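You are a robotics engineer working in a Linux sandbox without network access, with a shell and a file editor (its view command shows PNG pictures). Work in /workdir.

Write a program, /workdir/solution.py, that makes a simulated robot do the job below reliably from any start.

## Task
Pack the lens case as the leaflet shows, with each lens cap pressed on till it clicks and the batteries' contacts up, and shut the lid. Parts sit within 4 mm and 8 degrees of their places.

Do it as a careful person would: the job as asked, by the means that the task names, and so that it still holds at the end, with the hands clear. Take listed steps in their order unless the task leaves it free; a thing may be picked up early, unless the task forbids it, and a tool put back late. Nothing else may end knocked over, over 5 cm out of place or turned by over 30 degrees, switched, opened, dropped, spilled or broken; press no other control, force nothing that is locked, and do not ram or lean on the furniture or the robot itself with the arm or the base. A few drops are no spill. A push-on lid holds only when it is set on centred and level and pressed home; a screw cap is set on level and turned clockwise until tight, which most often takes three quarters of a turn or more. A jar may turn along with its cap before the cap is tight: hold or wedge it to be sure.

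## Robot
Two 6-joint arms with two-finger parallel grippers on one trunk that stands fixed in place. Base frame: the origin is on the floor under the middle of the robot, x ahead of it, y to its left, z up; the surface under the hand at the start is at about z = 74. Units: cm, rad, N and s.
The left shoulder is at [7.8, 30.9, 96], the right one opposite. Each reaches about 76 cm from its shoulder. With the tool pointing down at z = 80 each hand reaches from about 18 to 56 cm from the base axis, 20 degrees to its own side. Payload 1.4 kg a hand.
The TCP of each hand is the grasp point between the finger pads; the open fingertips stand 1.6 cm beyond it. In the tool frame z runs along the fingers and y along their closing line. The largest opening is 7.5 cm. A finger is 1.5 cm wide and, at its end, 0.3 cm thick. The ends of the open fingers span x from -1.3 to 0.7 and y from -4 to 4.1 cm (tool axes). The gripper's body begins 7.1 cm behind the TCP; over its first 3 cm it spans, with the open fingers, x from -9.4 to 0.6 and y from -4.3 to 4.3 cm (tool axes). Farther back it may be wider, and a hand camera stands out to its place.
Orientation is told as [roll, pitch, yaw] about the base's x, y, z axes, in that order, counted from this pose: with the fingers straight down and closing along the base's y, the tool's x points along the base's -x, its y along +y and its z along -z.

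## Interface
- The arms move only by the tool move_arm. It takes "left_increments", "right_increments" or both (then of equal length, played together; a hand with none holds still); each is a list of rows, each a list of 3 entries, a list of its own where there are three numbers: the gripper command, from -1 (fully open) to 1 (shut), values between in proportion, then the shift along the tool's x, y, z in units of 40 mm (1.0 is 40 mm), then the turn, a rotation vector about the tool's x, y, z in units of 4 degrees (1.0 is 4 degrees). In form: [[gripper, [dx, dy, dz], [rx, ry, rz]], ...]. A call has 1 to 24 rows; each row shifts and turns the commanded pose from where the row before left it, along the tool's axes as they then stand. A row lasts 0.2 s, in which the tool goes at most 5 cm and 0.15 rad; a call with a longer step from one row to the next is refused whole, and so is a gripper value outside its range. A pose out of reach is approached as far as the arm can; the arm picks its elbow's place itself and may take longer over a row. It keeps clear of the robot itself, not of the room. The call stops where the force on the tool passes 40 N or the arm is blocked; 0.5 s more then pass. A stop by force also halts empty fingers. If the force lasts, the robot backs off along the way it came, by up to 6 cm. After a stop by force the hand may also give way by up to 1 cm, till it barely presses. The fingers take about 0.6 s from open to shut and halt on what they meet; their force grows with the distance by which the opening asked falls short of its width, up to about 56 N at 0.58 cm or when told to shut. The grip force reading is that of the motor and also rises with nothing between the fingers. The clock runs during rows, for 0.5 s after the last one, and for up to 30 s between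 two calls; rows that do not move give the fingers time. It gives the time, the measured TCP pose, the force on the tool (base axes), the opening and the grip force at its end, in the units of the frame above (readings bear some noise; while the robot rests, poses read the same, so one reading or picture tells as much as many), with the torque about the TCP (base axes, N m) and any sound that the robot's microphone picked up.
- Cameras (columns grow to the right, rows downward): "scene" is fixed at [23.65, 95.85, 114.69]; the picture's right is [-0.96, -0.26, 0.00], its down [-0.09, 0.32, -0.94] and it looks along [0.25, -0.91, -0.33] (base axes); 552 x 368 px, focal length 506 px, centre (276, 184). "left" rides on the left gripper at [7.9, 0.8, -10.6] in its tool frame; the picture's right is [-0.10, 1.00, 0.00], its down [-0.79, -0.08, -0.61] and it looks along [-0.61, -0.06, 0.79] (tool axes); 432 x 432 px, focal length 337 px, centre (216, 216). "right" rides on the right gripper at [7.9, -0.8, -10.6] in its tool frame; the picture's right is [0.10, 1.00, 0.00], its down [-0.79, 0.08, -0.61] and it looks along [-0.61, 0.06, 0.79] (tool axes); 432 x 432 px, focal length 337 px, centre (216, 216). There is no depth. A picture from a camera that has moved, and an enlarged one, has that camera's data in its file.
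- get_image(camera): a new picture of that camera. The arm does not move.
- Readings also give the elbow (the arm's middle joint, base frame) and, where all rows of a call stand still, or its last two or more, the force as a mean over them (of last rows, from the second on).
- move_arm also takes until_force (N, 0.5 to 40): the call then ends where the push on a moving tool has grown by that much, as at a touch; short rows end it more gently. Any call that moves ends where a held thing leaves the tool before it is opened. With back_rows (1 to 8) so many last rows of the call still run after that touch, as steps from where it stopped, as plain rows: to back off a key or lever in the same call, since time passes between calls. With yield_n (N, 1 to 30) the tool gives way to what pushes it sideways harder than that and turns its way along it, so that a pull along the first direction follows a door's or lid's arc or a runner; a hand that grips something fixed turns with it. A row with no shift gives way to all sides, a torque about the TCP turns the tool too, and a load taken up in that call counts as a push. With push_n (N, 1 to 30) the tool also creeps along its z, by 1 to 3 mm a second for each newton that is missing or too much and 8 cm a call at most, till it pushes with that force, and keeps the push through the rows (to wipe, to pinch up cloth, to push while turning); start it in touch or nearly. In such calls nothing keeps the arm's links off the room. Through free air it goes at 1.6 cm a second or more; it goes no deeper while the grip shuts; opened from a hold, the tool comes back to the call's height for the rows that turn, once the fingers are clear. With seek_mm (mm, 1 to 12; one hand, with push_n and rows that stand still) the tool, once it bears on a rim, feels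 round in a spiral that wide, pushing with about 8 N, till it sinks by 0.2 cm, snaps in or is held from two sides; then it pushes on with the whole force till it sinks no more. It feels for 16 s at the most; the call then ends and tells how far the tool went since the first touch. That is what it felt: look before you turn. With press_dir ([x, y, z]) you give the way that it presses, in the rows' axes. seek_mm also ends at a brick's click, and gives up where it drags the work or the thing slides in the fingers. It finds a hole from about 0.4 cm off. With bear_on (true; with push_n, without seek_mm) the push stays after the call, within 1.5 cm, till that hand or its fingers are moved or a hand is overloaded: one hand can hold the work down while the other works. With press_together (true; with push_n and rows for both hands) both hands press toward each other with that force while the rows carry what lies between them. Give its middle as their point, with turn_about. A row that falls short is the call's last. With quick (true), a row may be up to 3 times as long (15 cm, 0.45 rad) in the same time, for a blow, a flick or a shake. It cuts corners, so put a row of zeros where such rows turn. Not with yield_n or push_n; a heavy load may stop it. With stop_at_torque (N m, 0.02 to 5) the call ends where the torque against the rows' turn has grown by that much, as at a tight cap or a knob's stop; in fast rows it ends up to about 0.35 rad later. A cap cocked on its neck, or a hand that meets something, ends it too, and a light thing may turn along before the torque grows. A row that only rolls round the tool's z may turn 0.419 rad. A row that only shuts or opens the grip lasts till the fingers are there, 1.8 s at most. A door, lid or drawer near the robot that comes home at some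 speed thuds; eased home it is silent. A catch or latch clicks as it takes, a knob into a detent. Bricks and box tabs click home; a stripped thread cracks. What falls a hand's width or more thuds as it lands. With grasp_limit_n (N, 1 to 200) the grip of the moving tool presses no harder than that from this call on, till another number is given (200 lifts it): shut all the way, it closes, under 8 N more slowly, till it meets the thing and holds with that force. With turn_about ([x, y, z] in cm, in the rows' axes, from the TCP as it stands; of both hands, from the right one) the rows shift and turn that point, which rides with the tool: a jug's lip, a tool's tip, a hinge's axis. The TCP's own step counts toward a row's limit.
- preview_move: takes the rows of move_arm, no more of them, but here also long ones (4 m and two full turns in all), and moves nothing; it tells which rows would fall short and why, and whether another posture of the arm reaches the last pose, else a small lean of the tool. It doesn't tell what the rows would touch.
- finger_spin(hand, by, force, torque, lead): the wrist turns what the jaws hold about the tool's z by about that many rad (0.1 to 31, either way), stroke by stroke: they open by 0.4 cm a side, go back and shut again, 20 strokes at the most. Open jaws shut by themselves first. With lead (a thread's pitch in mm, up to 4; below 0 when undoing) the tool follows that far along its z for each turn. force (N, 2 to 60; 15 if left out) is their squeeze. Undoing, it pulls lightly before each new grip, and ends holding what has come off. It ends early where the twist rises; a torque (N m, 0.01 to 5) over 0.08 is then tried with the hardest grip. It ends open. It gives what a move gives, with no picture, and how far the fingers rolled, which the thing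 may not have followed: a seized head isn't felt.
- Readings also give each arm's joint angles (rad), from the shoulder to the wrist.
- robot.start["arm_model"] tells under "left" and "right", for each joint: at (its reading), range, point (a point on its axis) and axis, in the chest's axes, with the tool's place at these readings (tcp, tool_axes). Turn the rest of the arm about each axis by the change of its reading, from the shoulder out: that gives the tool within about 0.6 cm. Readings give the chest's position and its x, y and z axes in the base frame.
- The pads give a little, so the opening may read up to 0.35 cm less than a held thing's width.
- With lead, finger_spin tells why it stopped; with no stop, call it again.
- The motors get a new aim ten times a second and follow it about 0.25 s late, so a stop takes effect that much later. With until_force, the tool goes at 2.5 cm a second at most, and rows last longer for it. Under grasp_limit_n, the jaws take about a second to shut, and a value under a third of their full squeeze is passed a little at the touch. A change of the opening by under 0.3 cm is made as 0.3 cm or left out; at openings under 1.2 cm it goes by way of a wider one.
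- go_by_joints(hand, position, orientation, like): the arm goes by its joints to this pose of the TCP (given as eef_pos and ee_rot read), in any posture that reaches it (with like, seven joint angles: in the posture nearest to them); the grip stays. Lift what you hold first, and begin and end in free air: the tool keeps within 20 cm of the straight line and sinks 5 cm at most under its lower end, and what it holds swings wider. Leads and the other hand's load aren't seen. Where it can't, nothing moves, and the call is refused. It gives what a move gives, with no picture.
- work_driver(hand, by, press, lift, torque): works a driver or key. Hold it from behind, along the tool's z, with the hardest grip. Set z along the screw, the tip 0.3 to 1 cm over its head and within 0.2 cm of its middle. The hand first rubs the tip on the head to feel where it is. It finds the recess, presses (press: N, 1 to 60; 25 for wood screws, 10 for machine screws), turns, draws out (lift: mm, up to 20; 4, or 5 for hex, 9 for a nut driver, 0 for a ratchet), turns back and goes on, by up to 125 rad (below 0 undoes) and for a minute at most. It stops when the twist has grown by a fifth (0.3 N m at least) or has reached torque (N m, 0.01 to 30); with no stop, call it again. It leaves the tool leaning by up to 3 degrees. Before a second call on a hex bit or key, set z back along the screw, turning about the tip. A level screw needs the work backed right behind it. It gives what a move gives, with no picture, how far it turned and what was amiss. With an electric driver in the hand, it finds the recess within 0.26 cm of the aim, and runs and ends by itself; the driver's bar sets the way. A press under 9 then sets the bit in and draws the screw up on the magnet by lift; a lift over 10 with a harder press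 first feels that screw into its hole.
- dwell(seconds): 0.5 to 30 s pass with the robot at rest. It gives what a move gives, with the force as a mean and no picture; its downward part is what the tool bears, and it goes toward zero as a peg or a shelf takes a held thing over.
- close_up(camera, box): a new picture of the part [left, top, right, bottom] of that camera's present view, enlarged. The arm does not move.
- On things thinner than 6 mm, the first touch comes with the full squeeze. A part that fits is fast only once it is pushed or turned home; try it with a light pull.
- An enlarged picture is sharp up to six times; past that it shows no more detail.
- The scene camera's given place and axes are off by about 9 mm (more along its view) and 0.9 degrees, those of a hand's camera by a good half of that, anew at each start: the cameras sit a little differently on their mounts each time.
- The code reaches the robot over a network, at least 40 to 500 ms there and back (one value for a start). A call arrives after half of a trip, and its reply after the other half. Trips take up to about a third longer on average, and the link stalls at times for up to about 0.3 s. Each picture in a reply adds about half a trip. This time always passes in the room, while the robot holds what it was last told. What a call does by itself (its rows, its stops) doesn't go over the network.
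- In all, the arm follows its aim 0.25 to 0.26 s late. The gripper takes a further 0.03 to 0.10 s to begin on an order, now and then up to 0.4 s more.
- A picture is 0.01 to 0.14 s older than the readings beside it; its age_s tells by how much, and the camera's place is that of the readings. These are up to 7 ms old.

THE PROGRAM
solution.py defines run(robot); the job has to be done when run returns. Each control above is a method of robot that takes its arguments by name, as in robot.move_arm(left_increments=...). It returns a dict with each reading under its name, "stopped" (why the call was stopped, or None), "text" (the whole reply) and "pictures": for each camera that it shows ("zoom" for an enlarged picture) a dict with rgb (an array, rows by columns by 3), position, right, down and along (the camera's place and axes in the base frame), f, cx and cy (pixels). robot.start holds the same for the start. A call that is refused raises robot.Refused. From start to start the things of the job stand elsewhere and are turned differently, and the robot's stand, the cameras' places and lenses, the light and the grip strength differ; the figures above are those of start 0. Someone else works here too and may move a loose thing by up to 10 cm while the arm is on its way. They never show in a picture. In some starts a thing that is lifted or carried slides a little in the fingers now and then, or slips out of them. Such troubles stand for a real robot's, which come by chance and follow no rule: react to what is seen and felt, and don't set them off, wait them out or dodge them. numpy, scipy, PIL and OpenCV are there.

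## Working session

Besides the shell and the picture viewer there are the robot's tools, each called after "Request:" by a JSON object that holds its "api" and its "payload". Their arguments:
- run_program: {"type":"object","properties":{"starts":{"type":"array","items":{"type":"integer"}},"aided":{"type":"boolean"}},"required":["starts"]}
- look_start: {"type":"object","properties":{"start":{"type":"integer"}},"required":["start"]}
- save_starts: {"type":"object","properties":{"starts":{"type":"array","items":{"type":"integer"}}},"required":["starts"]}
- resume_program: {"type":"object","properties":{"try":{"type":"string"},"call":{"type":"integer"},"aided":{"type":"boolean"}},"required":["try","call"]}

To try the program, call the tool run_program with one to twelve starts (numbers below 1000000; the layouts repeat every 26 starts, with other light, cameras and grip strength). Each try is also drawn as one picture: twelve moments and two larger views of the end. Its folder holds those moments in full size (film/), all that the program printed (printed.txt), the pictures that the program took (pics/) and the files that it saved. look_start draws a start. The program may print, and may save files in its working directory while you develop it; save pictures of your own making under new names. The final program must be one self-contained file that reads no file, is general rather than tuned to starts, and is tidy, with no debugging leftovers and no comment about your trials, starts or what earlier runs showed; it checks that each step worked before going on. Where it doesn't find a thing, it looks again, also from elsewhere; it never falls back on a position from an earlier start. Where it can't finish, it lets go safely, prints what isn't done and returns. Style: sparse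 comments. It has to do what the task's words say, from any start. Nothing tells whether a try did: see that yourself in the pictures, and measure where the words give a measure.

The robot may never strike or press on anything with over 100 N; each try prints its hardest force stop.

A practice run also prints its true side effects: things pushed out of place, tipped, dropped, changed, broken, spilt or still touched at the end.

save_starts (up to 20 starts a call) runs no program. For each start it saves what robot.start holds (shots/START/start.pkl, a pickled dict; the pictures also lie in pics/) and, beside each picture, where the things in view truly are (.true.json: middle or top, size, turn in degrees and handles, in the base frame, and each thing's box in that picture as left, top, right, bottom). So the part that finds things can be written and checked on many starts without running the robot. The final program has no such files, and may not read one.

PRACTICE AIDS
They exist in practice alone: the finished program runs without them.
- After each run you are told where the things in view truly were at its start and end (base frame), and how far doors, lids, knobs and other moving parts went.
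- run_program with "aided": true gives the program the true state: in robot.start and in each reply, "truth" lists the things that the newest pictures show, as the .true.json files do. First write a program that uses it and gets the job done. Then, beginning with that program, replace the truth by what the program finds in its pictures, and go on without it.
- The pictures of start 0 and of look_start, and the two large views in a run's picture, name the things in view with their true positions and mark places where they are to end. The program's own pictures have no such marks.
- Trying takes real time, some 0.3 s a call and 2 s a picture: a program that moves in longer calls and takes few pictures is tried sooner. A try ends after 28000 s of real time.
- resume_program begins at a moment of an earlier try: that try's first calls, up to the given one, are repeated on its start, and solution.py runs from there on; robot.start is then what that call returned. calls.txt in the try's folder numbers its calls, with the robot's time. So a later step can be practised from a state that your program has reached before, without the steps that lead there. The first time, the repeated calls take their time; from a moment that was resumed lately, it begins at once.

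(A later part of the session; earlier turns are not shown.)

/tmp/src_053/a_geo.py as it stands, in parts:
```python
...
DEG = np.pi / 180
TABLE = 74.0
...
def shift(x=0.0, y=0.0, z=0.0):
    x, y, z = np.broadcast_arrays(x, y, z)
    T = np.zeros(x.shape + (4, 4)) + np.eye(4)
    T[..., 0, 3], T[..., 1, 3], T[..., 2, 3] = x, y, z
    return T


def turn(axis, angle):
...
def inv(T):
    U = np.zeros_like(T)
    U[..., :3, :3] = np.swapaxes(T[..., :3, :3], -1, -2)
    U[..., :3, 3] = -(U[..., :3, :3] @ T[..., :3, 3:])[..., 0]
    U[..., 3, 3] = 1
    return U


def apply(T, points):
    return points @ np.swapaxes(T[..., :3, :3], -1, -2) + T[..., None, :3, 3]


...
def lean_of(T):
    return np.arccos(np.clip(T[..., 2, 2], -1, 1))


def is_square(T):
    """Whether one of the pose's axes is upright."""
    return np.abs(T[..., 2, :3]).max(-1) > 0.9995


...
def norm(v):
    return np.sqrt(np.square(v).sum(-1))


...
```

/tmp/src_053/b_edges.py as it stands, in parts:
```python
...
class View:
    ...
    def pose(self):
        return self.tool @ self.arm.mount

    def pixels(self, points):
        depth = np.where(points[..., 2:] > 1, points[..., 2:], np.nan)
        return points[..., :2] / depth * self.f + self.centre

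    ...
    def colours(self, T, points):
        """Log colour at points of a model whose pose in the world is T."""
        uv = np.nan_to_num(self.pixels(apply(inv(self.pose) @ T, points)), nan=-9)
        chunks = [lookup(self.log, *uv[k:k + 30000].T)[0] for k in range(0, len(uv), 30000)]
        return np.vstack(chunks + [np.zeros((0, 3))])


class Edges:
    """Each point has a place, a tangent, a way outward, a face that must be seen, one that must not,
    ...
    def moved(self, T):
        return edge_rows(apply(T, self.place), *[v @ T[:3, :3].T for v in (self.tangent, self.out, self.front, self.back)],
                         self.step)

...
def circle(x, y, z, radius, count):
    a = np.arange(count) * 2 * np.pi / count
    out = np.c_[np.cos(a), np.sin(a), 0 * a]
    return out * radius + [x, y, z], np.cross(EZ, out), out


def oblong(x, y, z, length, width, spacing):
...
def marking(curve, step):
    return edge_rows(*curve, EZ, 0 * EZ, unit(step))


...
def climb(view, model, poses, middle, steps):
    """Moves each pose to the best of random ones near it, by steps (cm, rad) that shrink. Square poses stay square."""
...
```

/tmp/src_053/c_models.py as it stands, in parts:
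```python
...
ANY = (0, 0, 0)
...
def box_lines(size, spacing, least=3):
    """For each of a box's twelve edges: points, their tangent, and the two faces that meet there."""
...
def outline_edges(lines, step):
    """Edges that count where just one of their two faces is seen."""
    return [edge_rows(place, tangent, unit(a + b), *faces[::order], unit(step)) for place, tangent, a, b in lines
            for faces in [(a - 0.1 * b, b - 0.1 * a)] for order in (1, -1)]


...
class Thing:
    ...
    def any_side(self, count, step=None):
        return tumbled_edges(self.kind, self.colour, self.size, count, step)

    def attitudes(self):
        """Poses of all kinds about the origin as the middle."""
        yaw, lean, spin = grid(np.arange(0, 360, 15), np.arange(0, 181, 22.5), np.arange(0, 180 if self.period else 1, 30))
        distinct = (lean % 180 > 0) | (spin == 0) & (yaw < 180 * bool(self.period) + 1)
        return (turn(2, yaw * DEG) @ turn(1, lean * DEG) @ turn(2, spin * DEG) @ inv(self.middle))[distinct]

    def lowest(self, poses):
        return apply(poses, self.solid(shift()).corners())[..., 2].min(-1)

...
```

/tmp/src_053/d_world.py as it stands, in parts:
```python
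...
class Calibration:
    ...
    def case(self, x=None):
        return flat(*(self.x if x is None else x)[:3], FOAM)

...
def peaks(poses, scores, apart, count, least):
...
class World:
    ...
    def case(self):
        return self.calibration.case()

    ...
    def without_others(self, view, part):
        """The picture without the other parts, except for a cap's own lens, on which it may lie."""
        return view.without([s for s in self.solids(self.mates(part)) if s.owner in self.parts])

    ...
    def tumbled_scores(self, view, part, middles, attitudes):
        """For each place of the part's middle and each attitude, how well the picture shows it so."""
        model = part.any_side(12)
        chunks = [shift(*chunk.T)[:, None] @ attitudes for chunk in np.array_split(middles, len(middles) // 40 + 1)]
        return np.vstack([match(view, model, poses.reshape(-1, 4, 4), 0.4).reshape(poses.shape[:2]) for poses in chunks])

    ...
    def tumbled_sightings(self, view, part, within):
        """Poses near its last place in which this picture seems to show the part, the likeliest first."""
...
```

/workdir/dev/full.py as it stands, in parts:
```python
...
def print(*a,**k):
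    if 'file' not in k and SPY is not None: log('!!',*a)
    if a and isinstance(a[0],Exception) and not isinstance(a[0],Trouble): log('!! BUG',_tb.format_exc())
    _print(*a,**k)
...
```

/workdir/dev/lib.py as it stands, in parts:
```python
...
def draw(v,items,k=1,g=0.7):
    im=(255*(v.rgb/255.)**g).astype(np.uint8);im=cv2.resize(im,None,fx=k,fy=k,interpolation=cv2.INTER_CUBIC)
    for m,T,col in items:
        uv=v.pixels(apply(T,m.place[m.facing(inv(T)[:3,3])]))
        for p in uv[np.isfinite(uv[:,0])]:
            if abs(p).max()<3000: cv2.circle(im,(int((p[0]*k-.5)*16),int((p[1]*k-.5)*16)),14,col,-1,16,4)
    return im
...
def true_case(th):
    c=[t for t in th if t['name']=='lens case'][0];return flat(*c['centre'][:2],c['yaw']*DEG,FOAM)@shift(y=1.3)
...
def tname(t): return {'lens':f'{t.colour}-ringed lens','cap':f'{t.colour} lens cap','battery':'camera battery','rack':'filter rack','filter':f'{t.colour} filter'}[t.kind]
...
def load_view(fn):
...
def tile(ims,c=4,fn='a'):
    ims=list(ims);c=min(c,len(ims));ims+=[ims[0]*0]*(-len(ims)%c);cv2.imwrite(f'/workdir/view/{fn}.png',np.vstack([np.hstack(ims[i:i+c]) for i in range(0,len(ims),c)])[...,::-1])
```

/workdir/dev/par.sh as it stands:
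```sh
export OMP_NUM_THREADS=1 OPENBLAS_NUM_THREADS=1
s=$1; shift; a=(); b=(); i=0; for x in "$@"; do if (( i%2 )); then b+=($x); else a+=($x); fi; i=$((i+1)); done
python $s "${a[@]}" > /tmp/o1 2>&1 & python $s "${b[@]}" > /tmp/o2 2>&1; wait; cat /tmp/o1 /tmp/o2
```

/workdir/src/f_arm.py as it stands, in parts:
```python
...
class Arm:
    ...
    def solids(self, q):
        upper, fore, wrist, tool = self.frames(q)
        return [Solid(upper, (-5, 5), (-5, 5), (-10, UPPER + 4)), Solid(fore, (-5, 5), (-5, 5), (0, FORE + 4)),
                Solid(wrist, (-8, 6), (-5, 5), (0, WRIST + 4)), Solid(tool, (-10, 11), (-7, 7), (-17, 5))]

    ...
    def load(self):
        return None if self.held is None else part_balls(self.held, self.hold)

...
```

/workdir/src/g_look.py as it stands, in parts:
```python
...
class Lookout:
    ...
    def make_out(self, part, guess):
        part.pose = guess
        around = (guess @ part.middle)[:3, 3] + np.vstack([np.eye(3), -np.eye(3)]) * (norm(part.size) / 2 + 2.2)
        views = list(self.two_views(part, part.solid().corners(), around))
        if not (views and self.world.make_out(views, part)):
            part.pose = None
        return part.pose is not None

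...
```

Request:
{"api": "run_program", "payload": {"starts": [1,2,5,14,16,19], "aided": true}}

```text
start 1: the program ran to its end; ended at 293 s after 148 calls; force stops 0; side effects: none; picture: runs/055_start1/film.png
truly, at the start (base frame, cm): lens case middle [37.3, -1.8, 75.9], turned -91.0 degrees; red-ringed lens middle [38.0, 41.4, 76.4], turned 81.0 degrees; yellow-ringed lens middle [32.2, 21.2, 76.6], turned -107.0 degrees; green-ringed lens middle [28.7, 31.8, 76.7], turned -151.0 degrees; orange filter middle [52.9, 21.8, 77.1], turned -92.0 degrees; blue filter middle [53.1, 30.2, 77.1], turned -92.0 degrees; grey filter middle [53.0, 26.0, 77.1], turned -92.0 degrees; camera battery middle [28.4, -21.7, 76.6], turned -39.0 degrees; camera battery middle [38.3, -40.8, 76.6], turned 59.0 degrees; red lens cap middle [36.0, -23.8, 74.7], turned 172.0 degrees; yellow lens cap middle [48.1, -36.1, 74.7], turned 155.0 degrees; green lens cap middle [27.8, -47.9, 74.7], turned -144.0 degrees; lens case lid middle [53.2, -2.1, 85.5], turned to 108.0 degrees (shut 0.0, open 108.0); filter rack middle [53.0, 26.0, 75.0], turned -92.0 degrees
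truly, at the end (base frame, cm): lens case middle [37.3, -1.8, 75.9], turned -91.0 degrees; red-ringed lens middle [38.0, 41.4, 76.4], turned 81.0 degrees; yellow-ringed lens middle [32.2, 21.2, 76.6], turned -107.0 degrees; green-ringed lens middle [28.7, 31.8, 76.7], turned -151.0 degrees; white-ringed lens middle [56.3, -0.5, 76.9], turned 14.0 degrees; orange filter middle [52.9, 21.8, 77.1], turned -92.0 degrees; blue filter middle [53.1, 30.2, 77.1], turned -92.0 degrees; grey filter middle [53.0, 26.0, 77.1], turned -92.0 degrees; camera battery middle [46.6, -24.5, 75.1], turned -110.0 degrees; camera battery middle [36.4, -43.5, 75.1], turned 52.0 degrees; red lens cap middle [36.0, -23.8, 74.7], turned 172.0 degrees; yellow lens cap middle [48.1, -36.1, 74.7], turned 155.0 degrees; green lens cap middle [27.8, -47.9, 74.7], turned -144.0 degrees
truly, parts that move: lens case lid turns from 0 (shut) to 108 (open) degrees: 108 at the start, 108 to 108 on the way, 108 at the end
Not done: pack the red lens, pack the yellow lens, pack the green lens, pack the white lens, pack the red cap, pack the yellow cap, pack the green cap, pack the white cap, pack the orange filter, pack the blue filter, pack the grey filter, pack the battery, pack the battery, shut the lid

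start 2: the program ran to its end; ended at 149 s after 74 calls; force stops 0; side effects: none; picture: runs/055_start2/film.png
truly, at the start (base frame, cm): lens case middle [48.7, -11.7, 75.9], turned 176.0 degrees; red-ringed lens middle [33.0, 31.8, 76.4], turned 22.0 degrees; yellow-ringed lens middle [29.7, 12.4, 76.6], turned -156.0 degrees; green-ringed lens middle [55.4, 29.8, 76.7], turned 2.0 degrees; white-ringed lens middle [34.4, 22.9, 76.9], turned 96.0 degrees; orange filter middle [48.3, 8.8, 77.1], turned -117.0 degrees; blue filter middle [52.1, 16.3, 77.1], turned -117.0 degrees; grey filter middle [50.2, 12.5, 77.1], turned -117.0 degrees; camera battery middle [24.5, -41.6, 76.6], turned 176.0 degrees; camera battery middle [59.6, -36.2, 76.6], turned -167.0 degrees; red lens cap middle [39.3, -45.2, 74.7], turned 126.0 degrees; yellow lens cap middle [34.3, -31.8, 74.7], turned -74.0 degrees; green lens cap middle [27.4, -15.0, 74.7], turned -113.0 degrees; white lens cap middle [48.7, -39.2, 74.7], turned 67.0 degrees; lens case lid middle [47.5, -27.6, 85.5], turned to 108.0 degrees (shut 0.0, open 108.0); filter rack middle [50.2, 12.5, 75.0], turned -117.0 degrees
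truly, at the end (base frame, cm): lens case middle [48.7, -11.7, 75.9], turned 176.0 degrees; yellow-ringed lens middle [29.7, 12.4, 76.6], turned -156.0 degrees; green-ringed lens middle [55.4, 29.8, 76.7], turned 2.0 degrees; orange filter middle [48.3, 8.8, 77.1], turned -117.0 degrees; camera battery middle [24.5, -41.6, 76.6], turned 176.0 degrees; camera battery middle [59.6, -36.2, 76.6], turned -167.0 degrees; red lens cap middle [39.3, -45.2, 74.7], turned 126.0 degrees; yellow lens cap middle [34.3, -31.8, 74.7], turned -74.0 degrees; green lens cap middle [27.4, -15.0, 74.7], turned -113.0 degrees; white lens cap middle [48.7, -39.2, 74.7], turned 67.0 degrees; lens case lid middle [47.5, -27.6, 85.5], turned to 108.0 degrees (shut 0.0, open 108.0)
truly, parts that move: lens case lid turns from 0 (shut) to 108 (open) degrees: 108 at the start, 108 to 108 on the way, 108 at the end
the battery is not where it was thought to be
Not done: pack the red lens, pack the yellow lens, pack the green lens, pack the white lens, pack the red cap, pack the yellow cap, pack the green cap, pack the white cap, pack the orange filter, pack the blue filter, pack the grey filter, pack the battery, pack the battery, shut the lid

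start 5: the program ran to its end; ended at 278 s after 130 calls; force stops 0; side effects: none; picture: runs/055_start5/film.png
truly, at the start (base frame, cm): lens case middle [34.3, -8.4, 75.9], turned -89.0 degrees; red-ringed lens middle [33.6, 14.0, 76.4], turned 44.0 degrees; yellow-ringed lens middle [28.7, 30.0, 76.6], turned 164.0 degrees; green-ringed lens middle [23.9, 14.3, 76.7], turned -25.0 degrees; white-ringed lens middle [47.4, 32.7, 76.9], turned 152.0 degrees; orange filter middle [45.2, 15.4, 77.1], turned -82.0 degrees; blue filter middle [44.1, 23.7, 77.1], turned -82.0 degrees; grey filter middle [44.6, 19.5, 77.1], turned -82.0 degrees; camera battery middle [26.7, -43.0, 76.6], turned -137.0 degrees; camera battery middle [44.7, -27.7, 76.6], turned 151.0 degrees; red lens cap middle [33.7, -33.7, 74.7], turned -53.0 degrees; yellow lens cap middle [45.3, -50.7, 74.7], turned -64.0 degrees; green lens cap middle [34.9, -42.3, 74.7], turned 92.0 degrees; white lens cap middle [58.9, -31.9, 74.7], turned -47.0 degrees; lens case lid middle [50.2, -8.1, 85.5], turned to 108.0 degrees (shut 0.0, open 108.0); filter rack middle [44.6, 19.5, 75.0], turned -82.0 degrees
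truly, at the end (base frame, cm): lens case middle [34.3, -8.4, 75.9], turned -89.0 degrees; red-ringed lens middle [33.6, 14.0, 76.4], turned 44.0 degrees; yellow-ringed lens middle [28.7, 30.0, 76.6], turned 164.0 degrees; green-ringed lens middle [23.9, 14.3, 76.7], turned -25.0 degrees; white-ringed lens middle [47.4, 32.7, 76.9], turned 152.0 degrees; orange filter middle [45.2, 15.4, 77.1], turned -82.0 degrees; blue filter middle [44.1, 23.7, 77.1], turned -82.0 degrees; grey filter middle [44.6, 19.5, 77.1], turned -82.0 degrees; camera battery middle [25.9, -45.3, 75.1], turned -126.0 degrees; camera battery middle [45.6, -31.6, 75.9], turned -171.0 degrees; red lens cap middle [33.7, -33.7, 74.7], turned -53.0 degrees; yellow lens cap middle [45.3, -50.7, 74.7], turned -64.0 degrees; green lens cap middle [34.9, -42.3, 74.7], turned 92.0 degrees; lens case lid middle [50.2, -8.1, 85.5], turned to 108.0 degrees (shut 0.0, open 108.0)
truly, parts that move: lens case lid turns from 0 (shut) to 108 (open) degrees: 108 at the start, 108 to 108 on the way, 108 at the end
Not done: pack the red lens, pack the yellow lens, pack the green lens, pack the white lens, pack the red cap, pack the yellow cap, pack the green cap, pack the white cap, pack the orange filter, pack the blue filter, pack the grey filter, pack the battery, pack the battery, shut the lid

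start 14: the program ran to its end; ended at 299 s after 138 calls; force stops 0; side effects: none; picture: runs/055_start14/film.png
truly, at the start (base frame, cm): lens case middle [33.9, 4.1, 75.9], turned -51.0 degrees; red-ringed lens middle [25.9, 27.8, 76.4], turned -177.0 degrees; yellow-ringed lens middle [32.1, 49.8, 76.6], turned -94.0 degrees; green-ringed lens middle [38.3, 37.0, 76.7], turned 173.0 degrees; white-ringed lens middle [29.0, 42.0, 76.9], turned 99.0 degrees; orange filter middle [48.0, 31.4, 77.1], turned -86.0 degrees; blue filter middle [47.3, 39.7, 77.1], turned -86.0 degrees; grey filter middle [47.6, 35.5, 77.1], turned -86.0 degrees; camera battery middle [30.7, -19.8, 76.6], turned -146.0 degrees; red lens cap middle [46.8, -31.5, 74.7], turned 135.0 degrees; yellow lens cap middle [34.4, -28.8, 74.7], turned -26.0 degrees; green lens cap middle [25.9, -28.9, 74.7], turned -87.0 degrees; white lens cap middle [61.1, -2.6, 74.7], turned 122.0 degrees; lens case lid middle [46.3, 14.1, 85.5], turned to 108.0 degrees (shut 0.0, open 108.0); filter rack middle [47.6, 35.5, 75.0], turned -86.0 degrees
truly, at the end (base frame, cm): lens case middle [33.9, 4.1, 75.9], turned -51.0 degrees; red-ringed lens middle [25.9, 27.8, 76.4], turned -177.0 degrees; yellow-ringed lens middle [32.1, 49.8, 76.6], turned -94.0 degrees; green-ringed lens middle [38.3, 37.0, 76.7], turned 173.0 degrees; white-ringed lens middle [29.0, 42.0, 76.9], turned 99.0 degrees; orange filter middle [48.0, 31.4, 77.1], turned -86.0 degrees; blue filter middle [47.3, 39.7, 77.1], turned -86.0 degrees; grey filter middle [47.6, 35.5, 77.1], turned -86.0 degrees; camera battery middle [23.4, -16.6, 75.9], turned 43.0 degrees; camera battery middle [49.8, -17.9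, 75.1], turned -124.0 degrees; red lens cap middle [46.8, -31.5, 74.7], turned 135.0 degrees; yellow lens cap middle [34.4, -28.8, 74.7], turned -26.0 degrees; green lens cap middle [25.9, -28.9, 74.7], turned -87.0 degrees; white lens cap middle [61.1, -2.6, 74.7], turned 122.0 degrees; lens case lid middle [46.3, 14.1, 85.5], turned to 108.0 degrees (shut 0.0, open 108.0); filter rack middle [47.6, 35.5, 75.0], turned -86.0 degrees
truly, parts that move: lens case lid turns from 0 (shut) to 108 (open) degrees: 108 at the start, 108 to 108 on the way, 108 at the end
Not done: pack the red lens, pack the yellow lens, pack the green lens, pack the white lens, pack the red cap, pack the yellow cap, pack the green cap, pack the white cap, pack the orange filter, pack the blue filter, pack the grey filter, pack the battery, pack the battery, shut the lid

start 16: the program ran to its end; ended at 270 s after 140 calls; force stops 0; side effects: none; picture: runs/055_start16/film.png
truly, at the start (base frame, cm): lens case middle [38.8, -2.3, 75.9], turned -104.0 degrees; red-ringed lens middle [27.8, 24.4, 76.4], turned 178.0 degrees; yellow-ringed lens middle [35.0, 34.2, 76.6], turned -160.0 degrees; green-ringed lens middle [25.9, 35.7, 76.7], turned 19.0 degrees; white-ringed lens middle [39.0, 20.0, 76.9], turned 9.0 degrees; orange filter middle [43.6, 27.4, 77.1], turned -92.0 degrees; blue filter middle [43.9, 35.8, 77.1], turned -92.0 degrees; grey filter middle [43.8, 31.6, 77.1], turned -92.0 degrees; camera battery middle [35.6, -24.8, 76.6], turned -180.0 degrees; camera battery middle [61.6, -28.3, 76.6], turned 155.0 degrees; red lens cap middle [68.6, -30.8, 74.7], turned -11.0 degrees; yellow lens cap middle [54.6, -30.7, 74.7], turned 176.0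 degrees; green lens cap middle [29.3, -41.4, 74.7], turned -11.0 degrees; white lens cap middle [26.0, -28.7, 74.7], turned -28.0 degrees; lens case lid middle [54.2, -6.2, 85.5], turned to 108.0 degrees (shut 0.0, open 108.0); filter rack middle [43.8, 31.6, 75.0], turned -92.0 degrees
truly, at the end (base frame, cm): lens case middle [38.8, -2.3, 75.9], turned -104.0 degrees; red-ringed lens middle [27.8, 24.4, 76.4], turned 178.0 degrees; yellow-ringed lens middle [35.0, 34.2, 76.6], turned -160.0 degrees; green-ringed lens middle [25.9, 35.7, 76.7], turned 19.0 degrees; white-ringed lens middle [39.0, 20.0, 76.9], turned 9.0 degrees; orange filter middle [43.6, 27.4, 77.1], turned -92.0 degrees; blue filter middle [43.9, 35.8, 77.1], turned -92.0 degrees; grey filter middle [43.8, 31.6, 77.1], turned -92.0 degrees; camera battery middle [39.8, -34.9, 75.9], turned -30.0 degrees; camera battery middle [33.2, -21.6, 75.1], turned -106.0 degrees; red lens cap middle [68.6, -30.8, 74.7], turned -11.0 degrees; yellow lens cap middle [54.6, -30.7, 74.7], turned 176.0 degrees; green lens cap middle [29.3, -41.4, 74.7], turned -11.0 degrees; white lens cap middle [26.0, -28.7, 74.7], turned -28.0 degrees; lens case lid middle [54.2, -6.2, 85.5], turned to 108.0 degrees (shut 0.0, open 108.0); filter rack middle [43.8, 31.6, 75.0], turned -92.0 degrees
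truly, parts that move: lens case lid turns from 0 (shut) to 108 (open) degrees: 108 at the start, 108 to 108 on the way, 108 at the end
Not done: pack the red lens, pack the yellow lens, pack the green lens, pack the white lens, pack the red cap, pack the yellow cap, pack the green cap, pack the white cap, pack the orange filter, pack the blue filter, pack the grey filter, pack the battery, pack the battery, shut the lid

start 19: the program ran to its end; ended at 266 s after 134 calls; force stops 0; side effects: none; picture: runs/055_start19/film.png
truly, at the start (base frame, cm): lens case middle [39.1, -1.7, 75.9], turned -96.0 degrees; red-ringed lens middle [40.5, 24.0, 76.4], turned -159.0 degrees; yellow-ringed lens middle [32.1, 24.3, 76.6], turned 109.0 degrees; green-ringed lens middle [48.8, 27.5, 76.7], turned -178.0 degrees; white-ringed lens middle [58.4, 38.4, 76.9], turned -144.0 degrees; orange filter middle [57.6, 21.8, 77.1], turned -97.0 degrees; blue filter middle [58.6, 30.1, 77.1], turned -97.0 degrees; grey filter middle [58.1, 26.0, 77.1], turned -97.0 degrees; camera battery middle [36.0, -22.4, 76.6], turned 58.0 degrees; camera battery middle [38.8, -31.6, 76.6], turned -41.0 degrees; red lens cap middle [67.1, -20.6, 74.7], turned -122.0 degrees; yellow lens cap middle [50.7, -27.0, 74.7], turned 14.0 degrees; green lens cap middle [36.2, -38.8, 74.7], turned -105.0 degrees; lens case lid middle [54.9, -3.5, 85.5], turned to 108.0 degrees (shut 0.0, open 108.0); filter rack middle [58.1, 26.0, 75.0], turned -97.0 degrees
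truly, at the end (base frame, cm): lens case middle [39.4, -1.9, 75.9], turned -95.0 degrees; red-ringed lens middle [40.5, 24.0, 76.4], turned -159.0 degrees; yellow-ringed lens middle [32.1, 24.3, 76.6], turned 109.0 degrees; green-ringed lens middle [48.8, 27.5, 76.7], turned -178.0 degrees; white-ringed lens middle [58.4, 38.4, 76.9], turned -144.0 degrees; orange filter middle [57.6, 21.8, 77.1], turned -97.0 degrees; blue filter middle [58.6, 30.1, 77.1], turned -97.0 degrees; grey filter middle [58.1, 26.0, 77.1], turned -97.0 degrees; camera battery middle [31.5, -25.8, 75.1], turned 123.0 degrees; camera battery middle [39.2, -35.6, 75.1], turned -90.0 degrees; yellow lens cap middle [50.7, -27.0, 74.7], turned 14.0 degrees; green lens cap middle [35.3, -41.0, 74.7], turned -99.0 degrees; lens case lid middle [55.2, -3.4, 85.5], turned to 108.0 degrees (shut 0.0, open 108.0)
truly, parts that move: lens case lid turns from 0 (shut) to 108 (open) degrees: 108 at the start, 108 to 108 on the way, 108 at the end
Not done: pack the red lens, pack the yellow lens, pack the green lens, pack the white lens, pack the red cap, pack the yellow cap, pack the green cap, pack the white cap, pack the orange filter, pack the blue filter, pack the grey filter, pack the battery, pack the battery, shut the lid
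```

```bash
cd /workdir; tail -8 runs/055_start2/log.txt | cut -c1-200; cat > dev/t.py <<'EOF'
from lib import *
ims=[]
for f in sorted(glob.glob('/workdir/runs/055_*/views/*wide*')):
    d,w,v=load_view(f);uv=v.pixels(apply(inv(v.pose),d['mid'][None]))[0]
    im=cv2.copyMakeBorder(v.rgb,100,100,100,100,cv2.BORDER_CONSTANT);a=np.clip(np.nan_to_num(uv).astype(int)+50,0,532)
    ims.append(cv2.resize(im[a[1]:a[1]+100,a[0]:a[0]+100],None,fx=2,fy=2,interpolation=cv2.INTER_CUBIC))
tile(ims,8);print(len(ims))
ims=[]
for f in sorted(glob.glob('/workdir/runs/055_*/views/*near*')):
    d,w,v=load_view(f);ims.append(cv2.resize(v.rgb,(216,216),interpolation=cv2.INTER_AREA))
tile(ims,8,'b');print(len(ims))
EOF
cd dev; python t.py; cp ../runs/055_start2/dbg/$(ls ../runs/055_start2/dbg | tail -1) ../view/c.jpg
```

```text
  0.05 -0.48  0.17]
[67 105s] INF
[67 105s] MOVE battery right tilt 8 8 lean 0 0 cost 3.1 from [ 24.22 -41.74] err 0.3 aside [ 27.59 -41.08]
[71 144s]   refit battery m0.26 s0.61 moved [ 0.03 -0.03 -0.07]
[71 144s] !! the battery is not where it was thought to be
[71 144s] RECOVER
[74 148s] !! Not done: pack the red lens, pack the yellow lens, pack the green lens, pack the white lens, pack the red cap, pack the yellow cap, pack the green cap, pack the white cap, pack the orange
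[74 148s] END cpu 70
40
40
```

View /workdir/view/a.png

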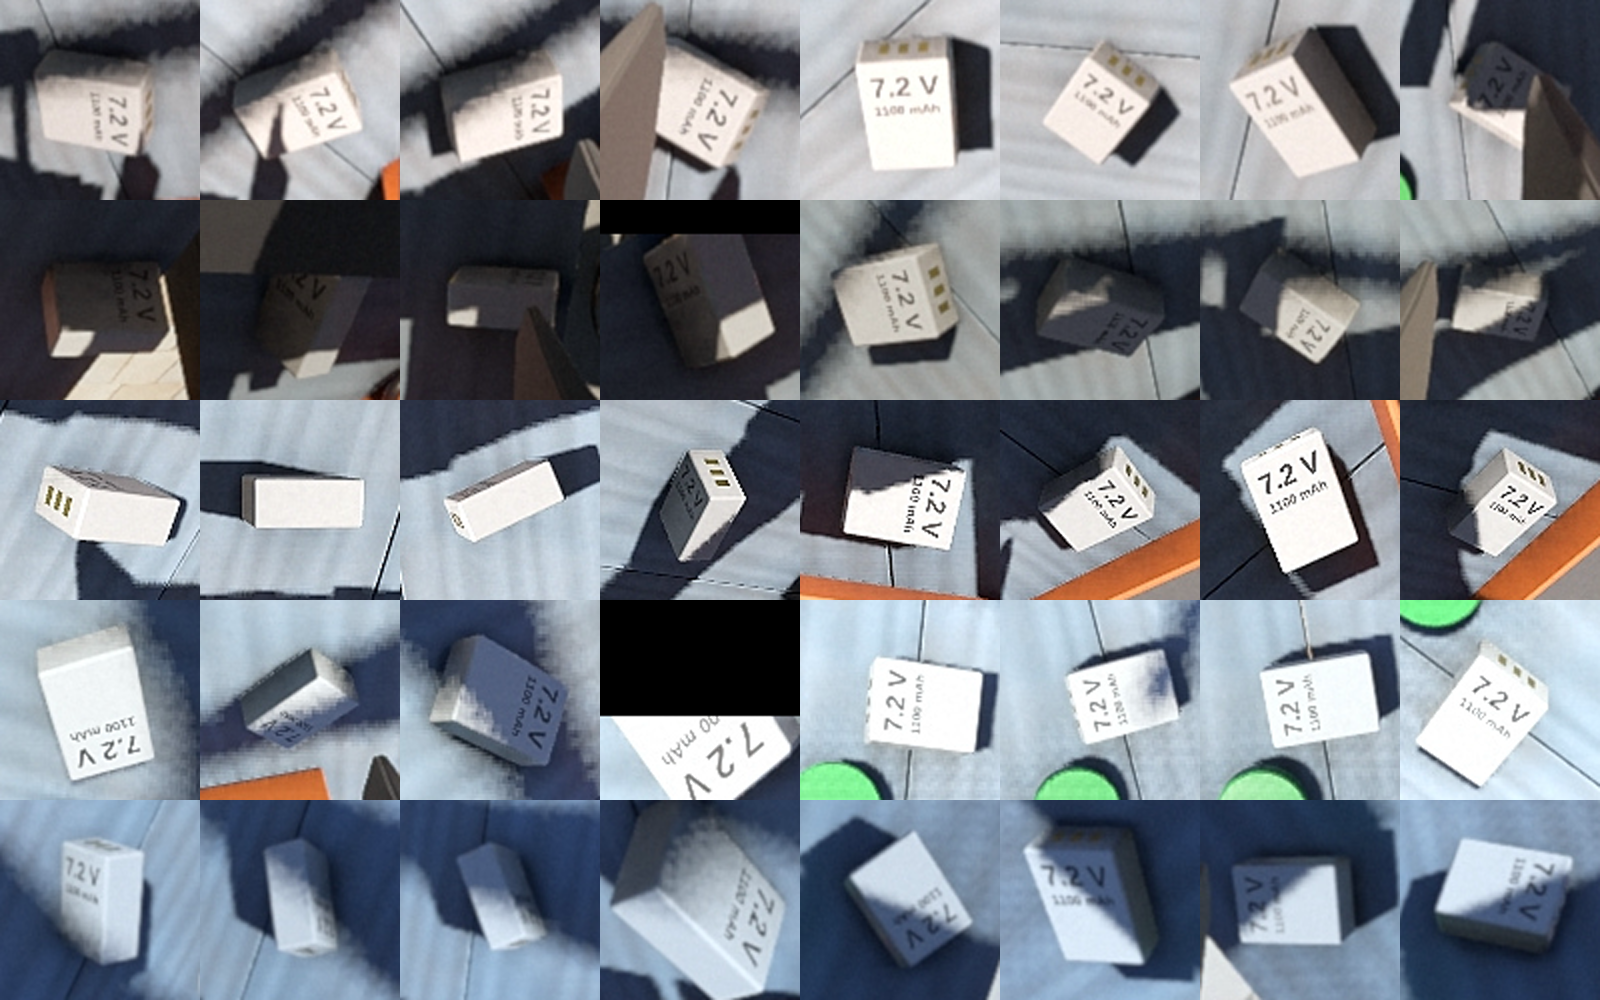

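View /workdir/view/b.png

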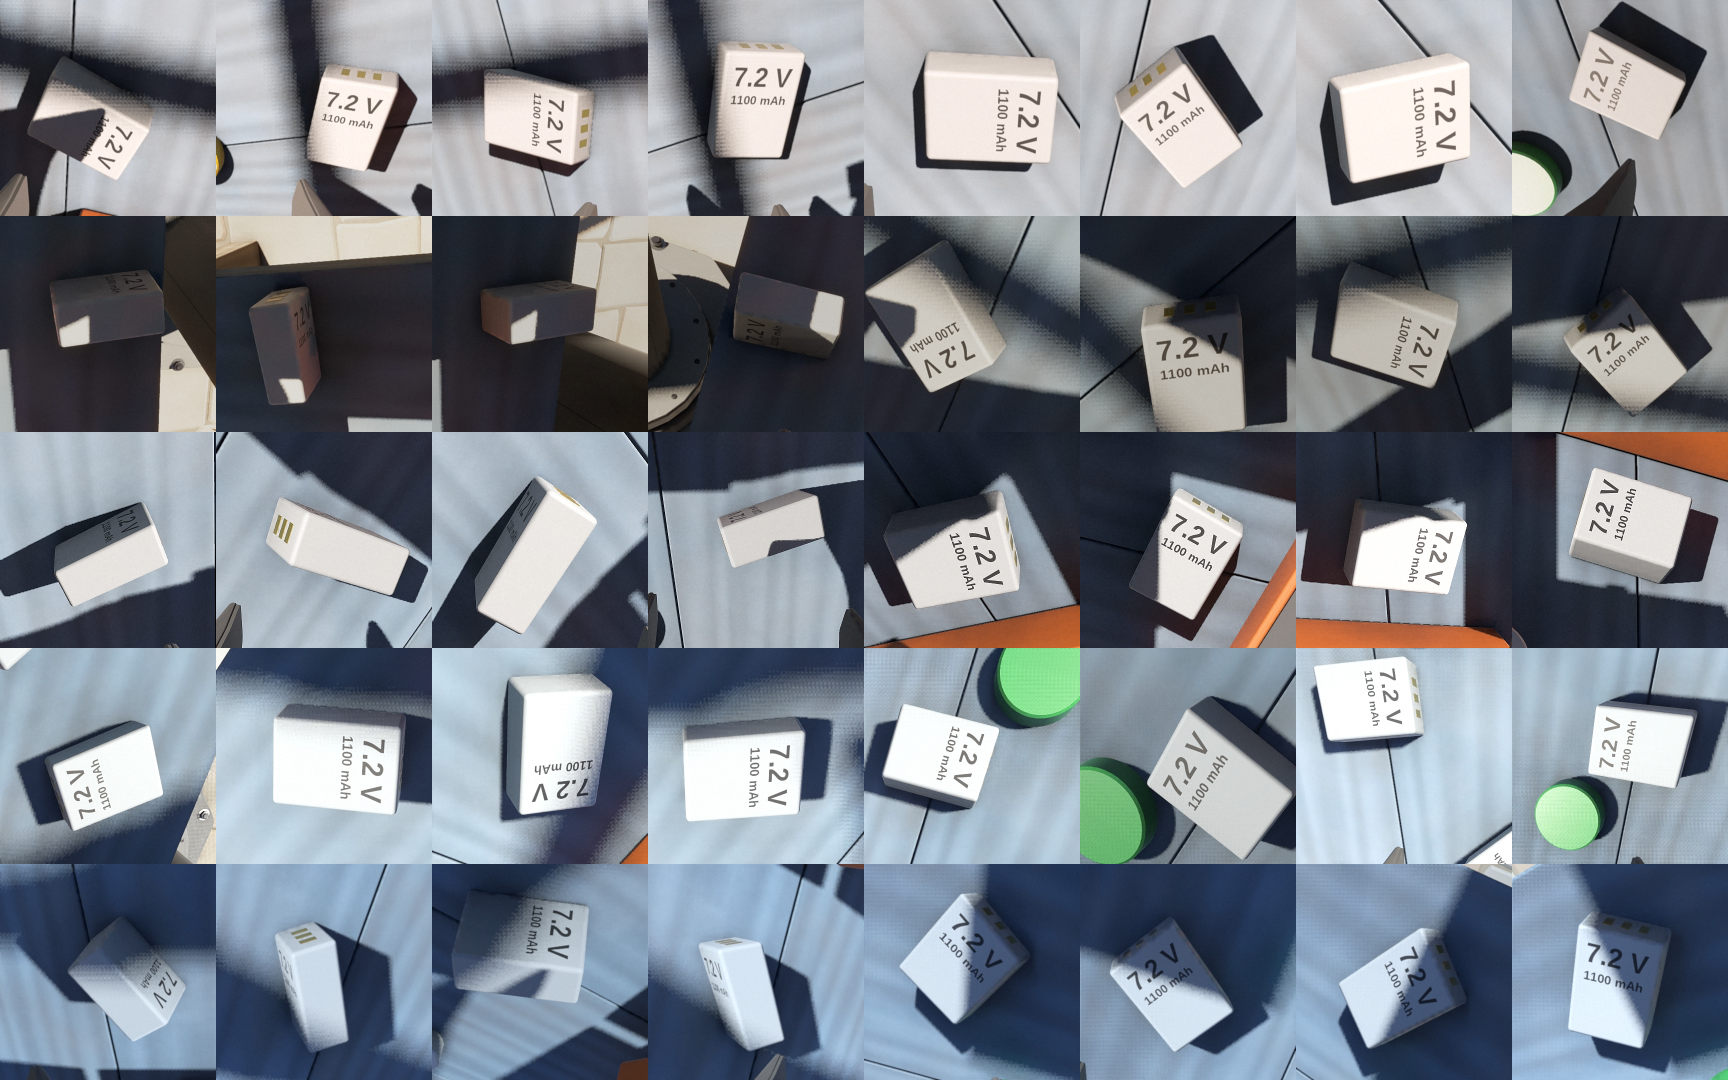

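View /workdir/view/c.jpg

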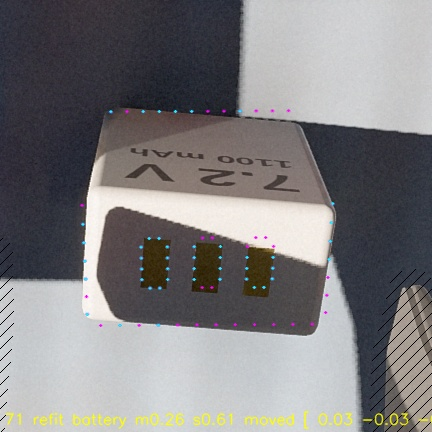

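```bash
cd /workdir/dev; cat > bat.py <<'EOF'
from lib import *
def wide(verbose=True):
    ranks=[];t0=time.process_time()
    for f in sorted(glob.glob('/workdir/runs/055_*/views/*wide*'))+sorted(glob.glob('/workdir/runs/053_start68/views/*fallen*')):
        d,w,v=load_view(f);mid=d.get('mid',np.array([65.6,-31.5,75.1]))
        p=[p for p in w.parts if p.kind=='battery' and p.pose is None][-1];p.last_pose=shift(*mid+[3,3,8]);p.tumbled=True
        r=w.tumbled_sightings(v,p,14);e=[norm((T@p.middle)[:2,3]-mid[:2]) for T in r]
        k=next((i for i,x in enumerate(e) if x<1.6),None);ranks.append('-/%d'%len(e) if k is None else '%d/%d'%(k,len(e)))
    print(' '.join(ranks),'| first',sum(r[0]=='0' for r in ranks),'top3',sum(r[0] in '012' for r in ranks),'of',len(ranks),'t %.0f'%(time.process_time()-t0))
def near():
    F=sorted(glob.glob('/workdir/runs/055_*/views/*near*'));ims=[];out=[];t0=time.process_time()
    for a,b in zip(F[::2],F[1::2]):
        d,w,v=load_view(a);_,w2,v2=load_view(b);mid=d['mid']
        p=min([p for p in w.parts if p.kind=='battery' and p.pose is not None],key=lambda p:norm(p.pose[:2,3]-mid[:2]));p.tumbled=True
        p.pose=shift(*d['guess'])@turn(0,1.0)@inv(p.middle)
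        r=w.make_out([v,v2],p);out.append('%s %.1f %d'%('ok' if r else 'NO',norm((p.pose@p.middle)[:3,3]-mid),round(lean_of(p.pose)/DEG)))
        for x in(v,v2):
            im=draw(x,[(p.any_side(24),inv(x.pose)@p.pose,(0,255,0) if r else (255,0,255))],1,0.7)
            uv=x.pixels(apply(inv(x.pose)@p.pose,np.array([[0,0,5.2]])))[0];cv2.circle(im,tuple(np.nan_to_num(uv).astype(int).tolist()),8,(255,0,0),2)
            ims.append(cv2.resize(im,(230,230),interpolation=cv2.INTER_AREA))
    print(' | '.join(out),'t %.0f'%(time.process_time()-t0));tile(ims,8)
if __name__=='__main__':
    for a in sys.argv[1:]: globals()[a]()
EOF
bash par.sh bat.py wide near
```

```text
1/4 -/3 -/7 0/2 0/3 1/2 2/4 -/5 -/4 -/2 -/2 0/4 1/3 -/3 1/2 -/0 0/5 0/6 4/6 1/5 0/6 2/5 0/6 -/2 0/2 -/2 1/3 1/3 -/1 -/1 -/2 1/3 2/5 -/1 -/2 -/2 0/2 -/1 0/2 0/2 -/1 -/1 0/1 | first 12 top3 23 of 43 t 106
ok 0.2 90 | ok 0.4 90 | ok 0.4 90 | ok 0.5 90 | ok 0.5 90 | ok 0.4 90 | ok 1.1 90 | ok 1.3 90 | ok 0.4 90 | NO 0.2 57 | ok 0.1 90 | ok 0.2 90 | ok 0.1 90 | ok 0.1 90 | ok 1.1 90 | NO 0.9 57 | ok 0.2 90 | ok 0.1 90 | ok 0.2 90 | ok 0.3 90 t 36
```

View /workdir/view/a.png

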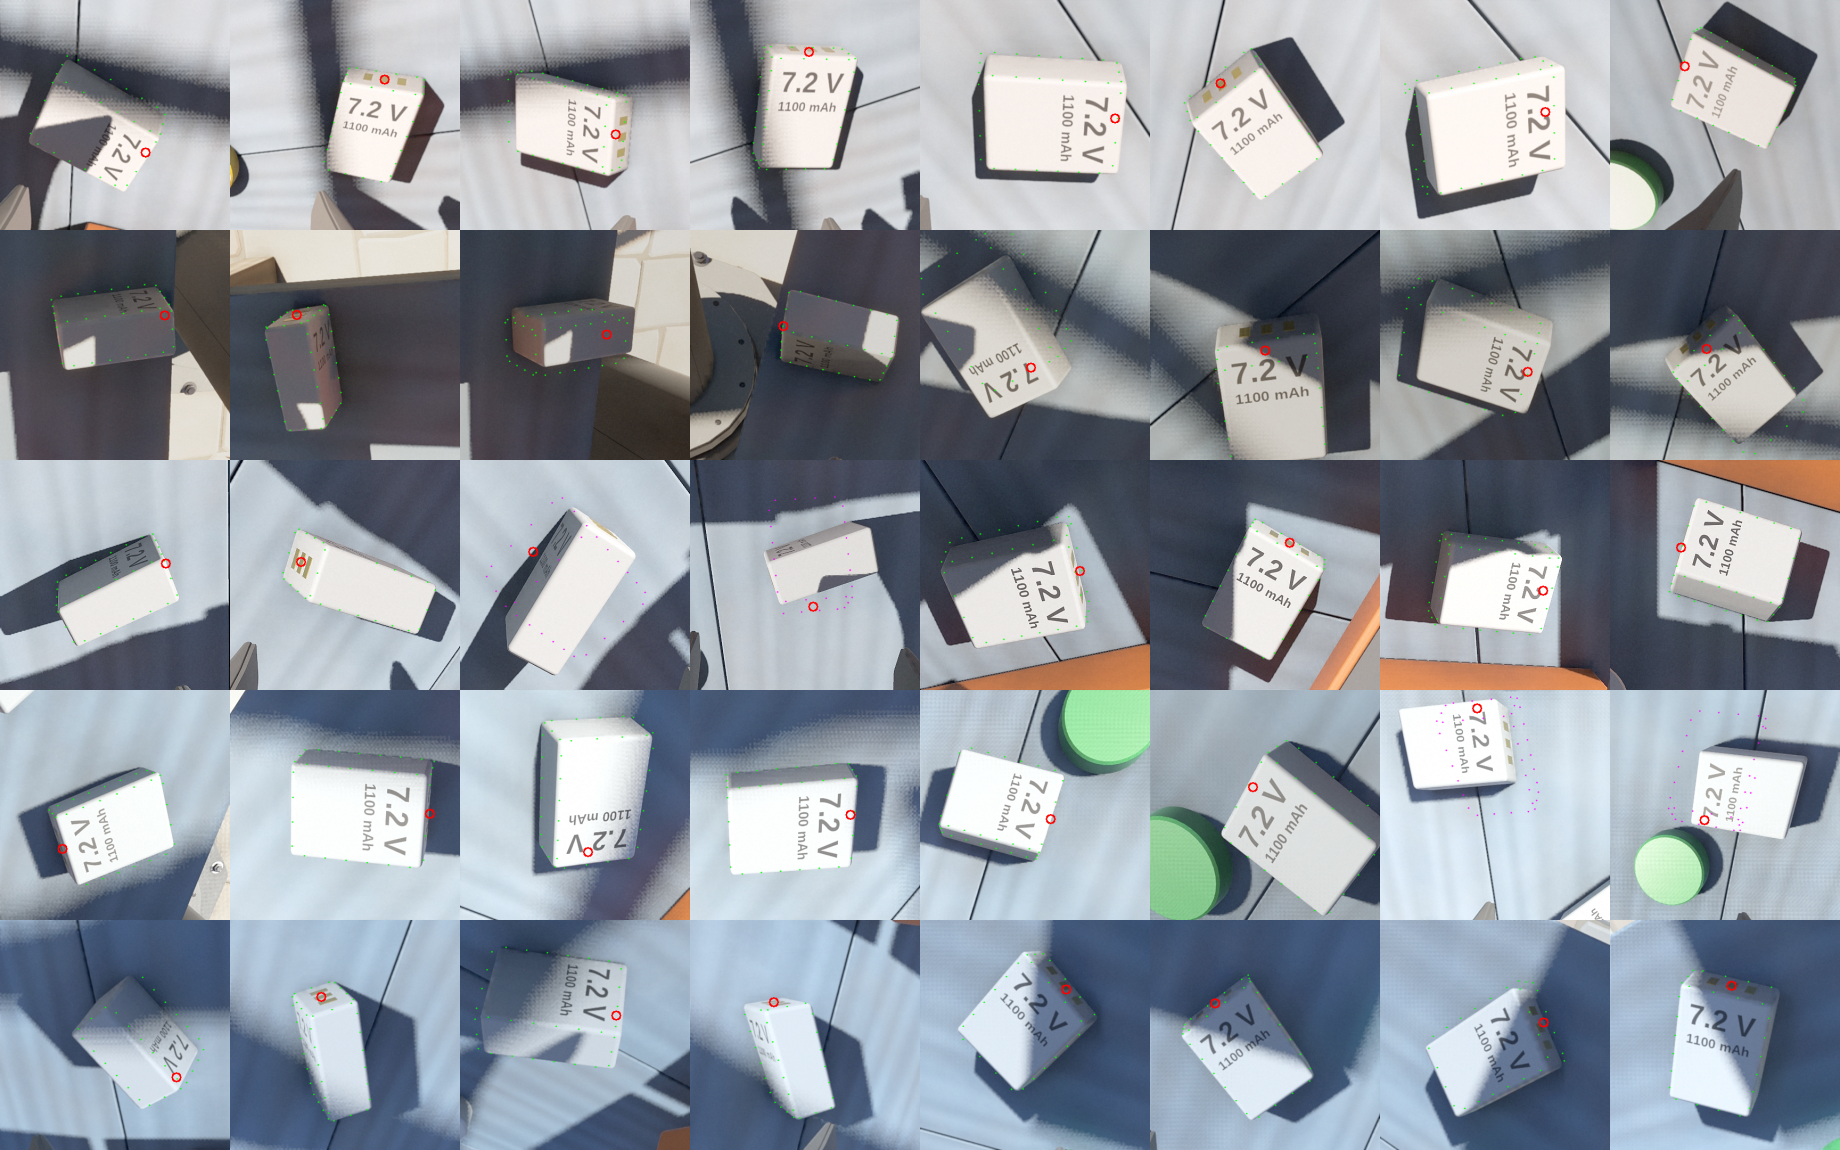

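```bash
cd /workdir/dev; cat > t.py <<'EOF'
from lib import *
def model(kind,sp=0.8):
    size=np.array([3.8,2.2,5.2])
    step={'a':ANY,'w':(1,0.8,0.6),'c':(1,0.3,-0.4)}[kind[0]]
    rows=[r+np.r_[0,0,0.03,np.zeros(15)] for r in outline_edges(box_lines(size-0.06,1.5),step)]
    if 'p' in kind:
        for face in(1,-1):
            m=Edges(marking(oblong(0,0,0,2.8,1.72,sp),(-1,-1,-1))).moved(shift(0,1.1*face,3.66)@turn(0,-face*np.pi/2));rows.append(m)
    if 'l' in kind:
        for face in(1,-1):
            for z,h in((4.12,0.8),(3.02,0.5)):
                rows.append(Edges(marking(oblong(0,0,0,2.8,h,sp),(-1,-1,-1))).moved(shift(0,1.1*face,z)@turn(0,-face*np.pi/2)))
    if 'g' in kind: rows.append(marking(oblong(0,0,5.2,2.0,0.8,sp),(-0.2,-0.4,-1)))
    return Edges(*rows)
def run(kind):
    M=model(kind);ranks=[];t0=time.process_time();S=[]
    for f in sorted(glob.glob('/workdir/runs/055_*/views/*wide*'))+sorted(glob.glob('/workdir/runs/053_start68/views/*fallen*')):
        d,w,v=load_view(f);mid=d.get('mid',np.array([65.6,-31.5,75.1]))
        p=[p for p in w.parts if p.kind=='battery' and p.pose is None][-1];p.last_pose=shift(*mid+[3,3,8]);p.any_side=lambda c:M
        v=w.without_others(v,p);solids=[s for s in w.solids() if isinstance(s.owner,str)]
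        spots=w.spots(v,TABLE,0.55,1.5,solids,p.last_pose[:3,3],14)[:,:3,3];att=p.attitudes();att=(shift(z=-p.lowest(att))@att)[is_square(att)]
        rough=w.tumbled_scores(v,p,spots,att);poses=shift(*spots.T)@att[rough.argmax(1)]
        C=np.array(peaks(poses@p.middle,rough.max(1),2,12,0.1))@inv(p.middle)
        P,sc=climb(v,M,C.repeat(2,0),p.middle,[(0.35,0.12),(0.28,0.08),(0.22,0.05)]);P=P[np.argsort(-sc)];sc=np.sort(sc)[::-1]
        Q=peaks(P@p.middle,sc,2,9,0);e=[norm(T[:2,3]-mid[:2]) for T in Q]
        k=next((i for i,x in enumerate(e) if x<1.6),None);ranks.append('-' if k is None else str(k))
        good=norm((P@p.middle)[:,:2,3]-mid[:2])<1.6;S.append((sc[good].max(initial=0),sc[~good].max(initial=0)))
    S=np.array(S);print(kind,''.join(ranks),'| first',sum(r=='0' for r in ranks),'top3',sum(r in '012' for r in ranks),'true',np.percentile(S[:,0],[10,25,50]),'false',np.percentile(S[:,1],[50,90]),'t %.0f'%(time.process_time()-t0),flush=True)
for k in sys.argv[1:]: run(k)
EOF
bash par.sh t.py a ap w wp wl wlg cp clg
```

```text
a 143000030-0001400100000-0030000000020030300 | first 30 top3 34 true [0.718 0.77  0.835] false [0.778 0.884] t 71
w 10000008--000-20101-000006-1000000010001000 | first 29 top3 36 true [0.125 0.758 0.869] false [0.781 0.905] t 40
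wl 04001000-0002400000000200--000100-000001060 | first 31 top3 36 true [0.47  0.542 0.666] false [0.613 0.716] t 33
cp 103000415610020-004000000--4000000000001000 | first 29 top3 34 true [0.453 0.539 0.7  ] false [0.608 0.697] t 30
ap 1--0-020052001-10000130100070-10012-16210-1 | first 18 top3 32 true [0.103 0.627 0.707] false [0.695 0.815] t 85
wp 1-0100-23-006500101-020005-70020050-1001051 | first 20 top3 30 true [0.411 0.536 0.69 ] false [0.668 0.773] t 42
wlg --000021-1400600006010-00--0201007010001070 | first 24 top3 32 true [0.084 0.495 0.617] false [0.598 0.677] t 38
clg 01000000-330080000000000010000-0040100010-0 | first 32 top3 36 true [0.435 0.515 0.656] false [0.544 0.61 ] t 37
```

```bash
cd /workdir/dev; cat > fall.py <<'EOF'
from lib import *
import collections
def wide(kinds):
    R=collections.defaultdict(list);t0=time.process_time()
    for f in sorted(glob.glob('/workdir/runs/0[3-9]*/views/*wide*')+glob.glob('/workdir/runs/0[3-9]*/views/*fallen*')):
        d=pickle.load(open(f,'rb'))
        if d['part'].split()[-1] not in kinds or 'known' not in d or 'extra' not in d: continue
        d,w,v=load_view(f);p=[p for p in w.parts if p.name==d['part'] and p.pose is None]
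        if not p or 'lens case' not in d['known']: continue
        p=p[-1];p.tumbled=True
        if 'mid' in d: mid=d['mid'];p.last_pose=shift(*mid+[3,3,8])
        else:
            T=[t for t in d['truth'] if t['name']==tname(p)];p.last_pose=d['last']
            if not T: continue
            M=apply(w.case@inv(true_case(d['known']['lens case'])),np.array([t['centre'] for t in T]));mid=M[norm(M[:,:2]-p.last_pose[:2,3]).argmin()]
            if norm(mid[:2]-p.last_pose[:2,3])>d['within'] or not np.isfinite(v.colours(shift(),mid[None])).all(): continue
        r=w.tumbled_sightings(v,p,d.get('within',14));e=[norm((T@p.middle)[:2,3]-mid[:2]) for T in r]
        k=next((i for i,x in enumerate(e) if x<1.8),None);R[p.kind].append('-' if k is None else str(min(k,9)))
    for k,ranks in R.items(): print(k,''.join(ranks),'| first',sum(r=='0' for r in ranks),'top3',sum(r in '012' for r in ranks),'of',len(ranks),'t %.0f'%(time.process_time()-t0))
for a in sys.argv[1:]: wide(a.split(','))
EOF
bash par.sh fall.py lens,cap filter
```

```text
lens 00000-0--1--0-0000000000--000000000 | first 26 top3 27 of 35 t 478
cap 010-0000000000000000060 | first 20 top3 21 of 23 t 478
filter 00000000-00000000000000100-0--000---0000---000000000000000--00-0000-1-- | first 53 top3 55 of 71 t 274
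```

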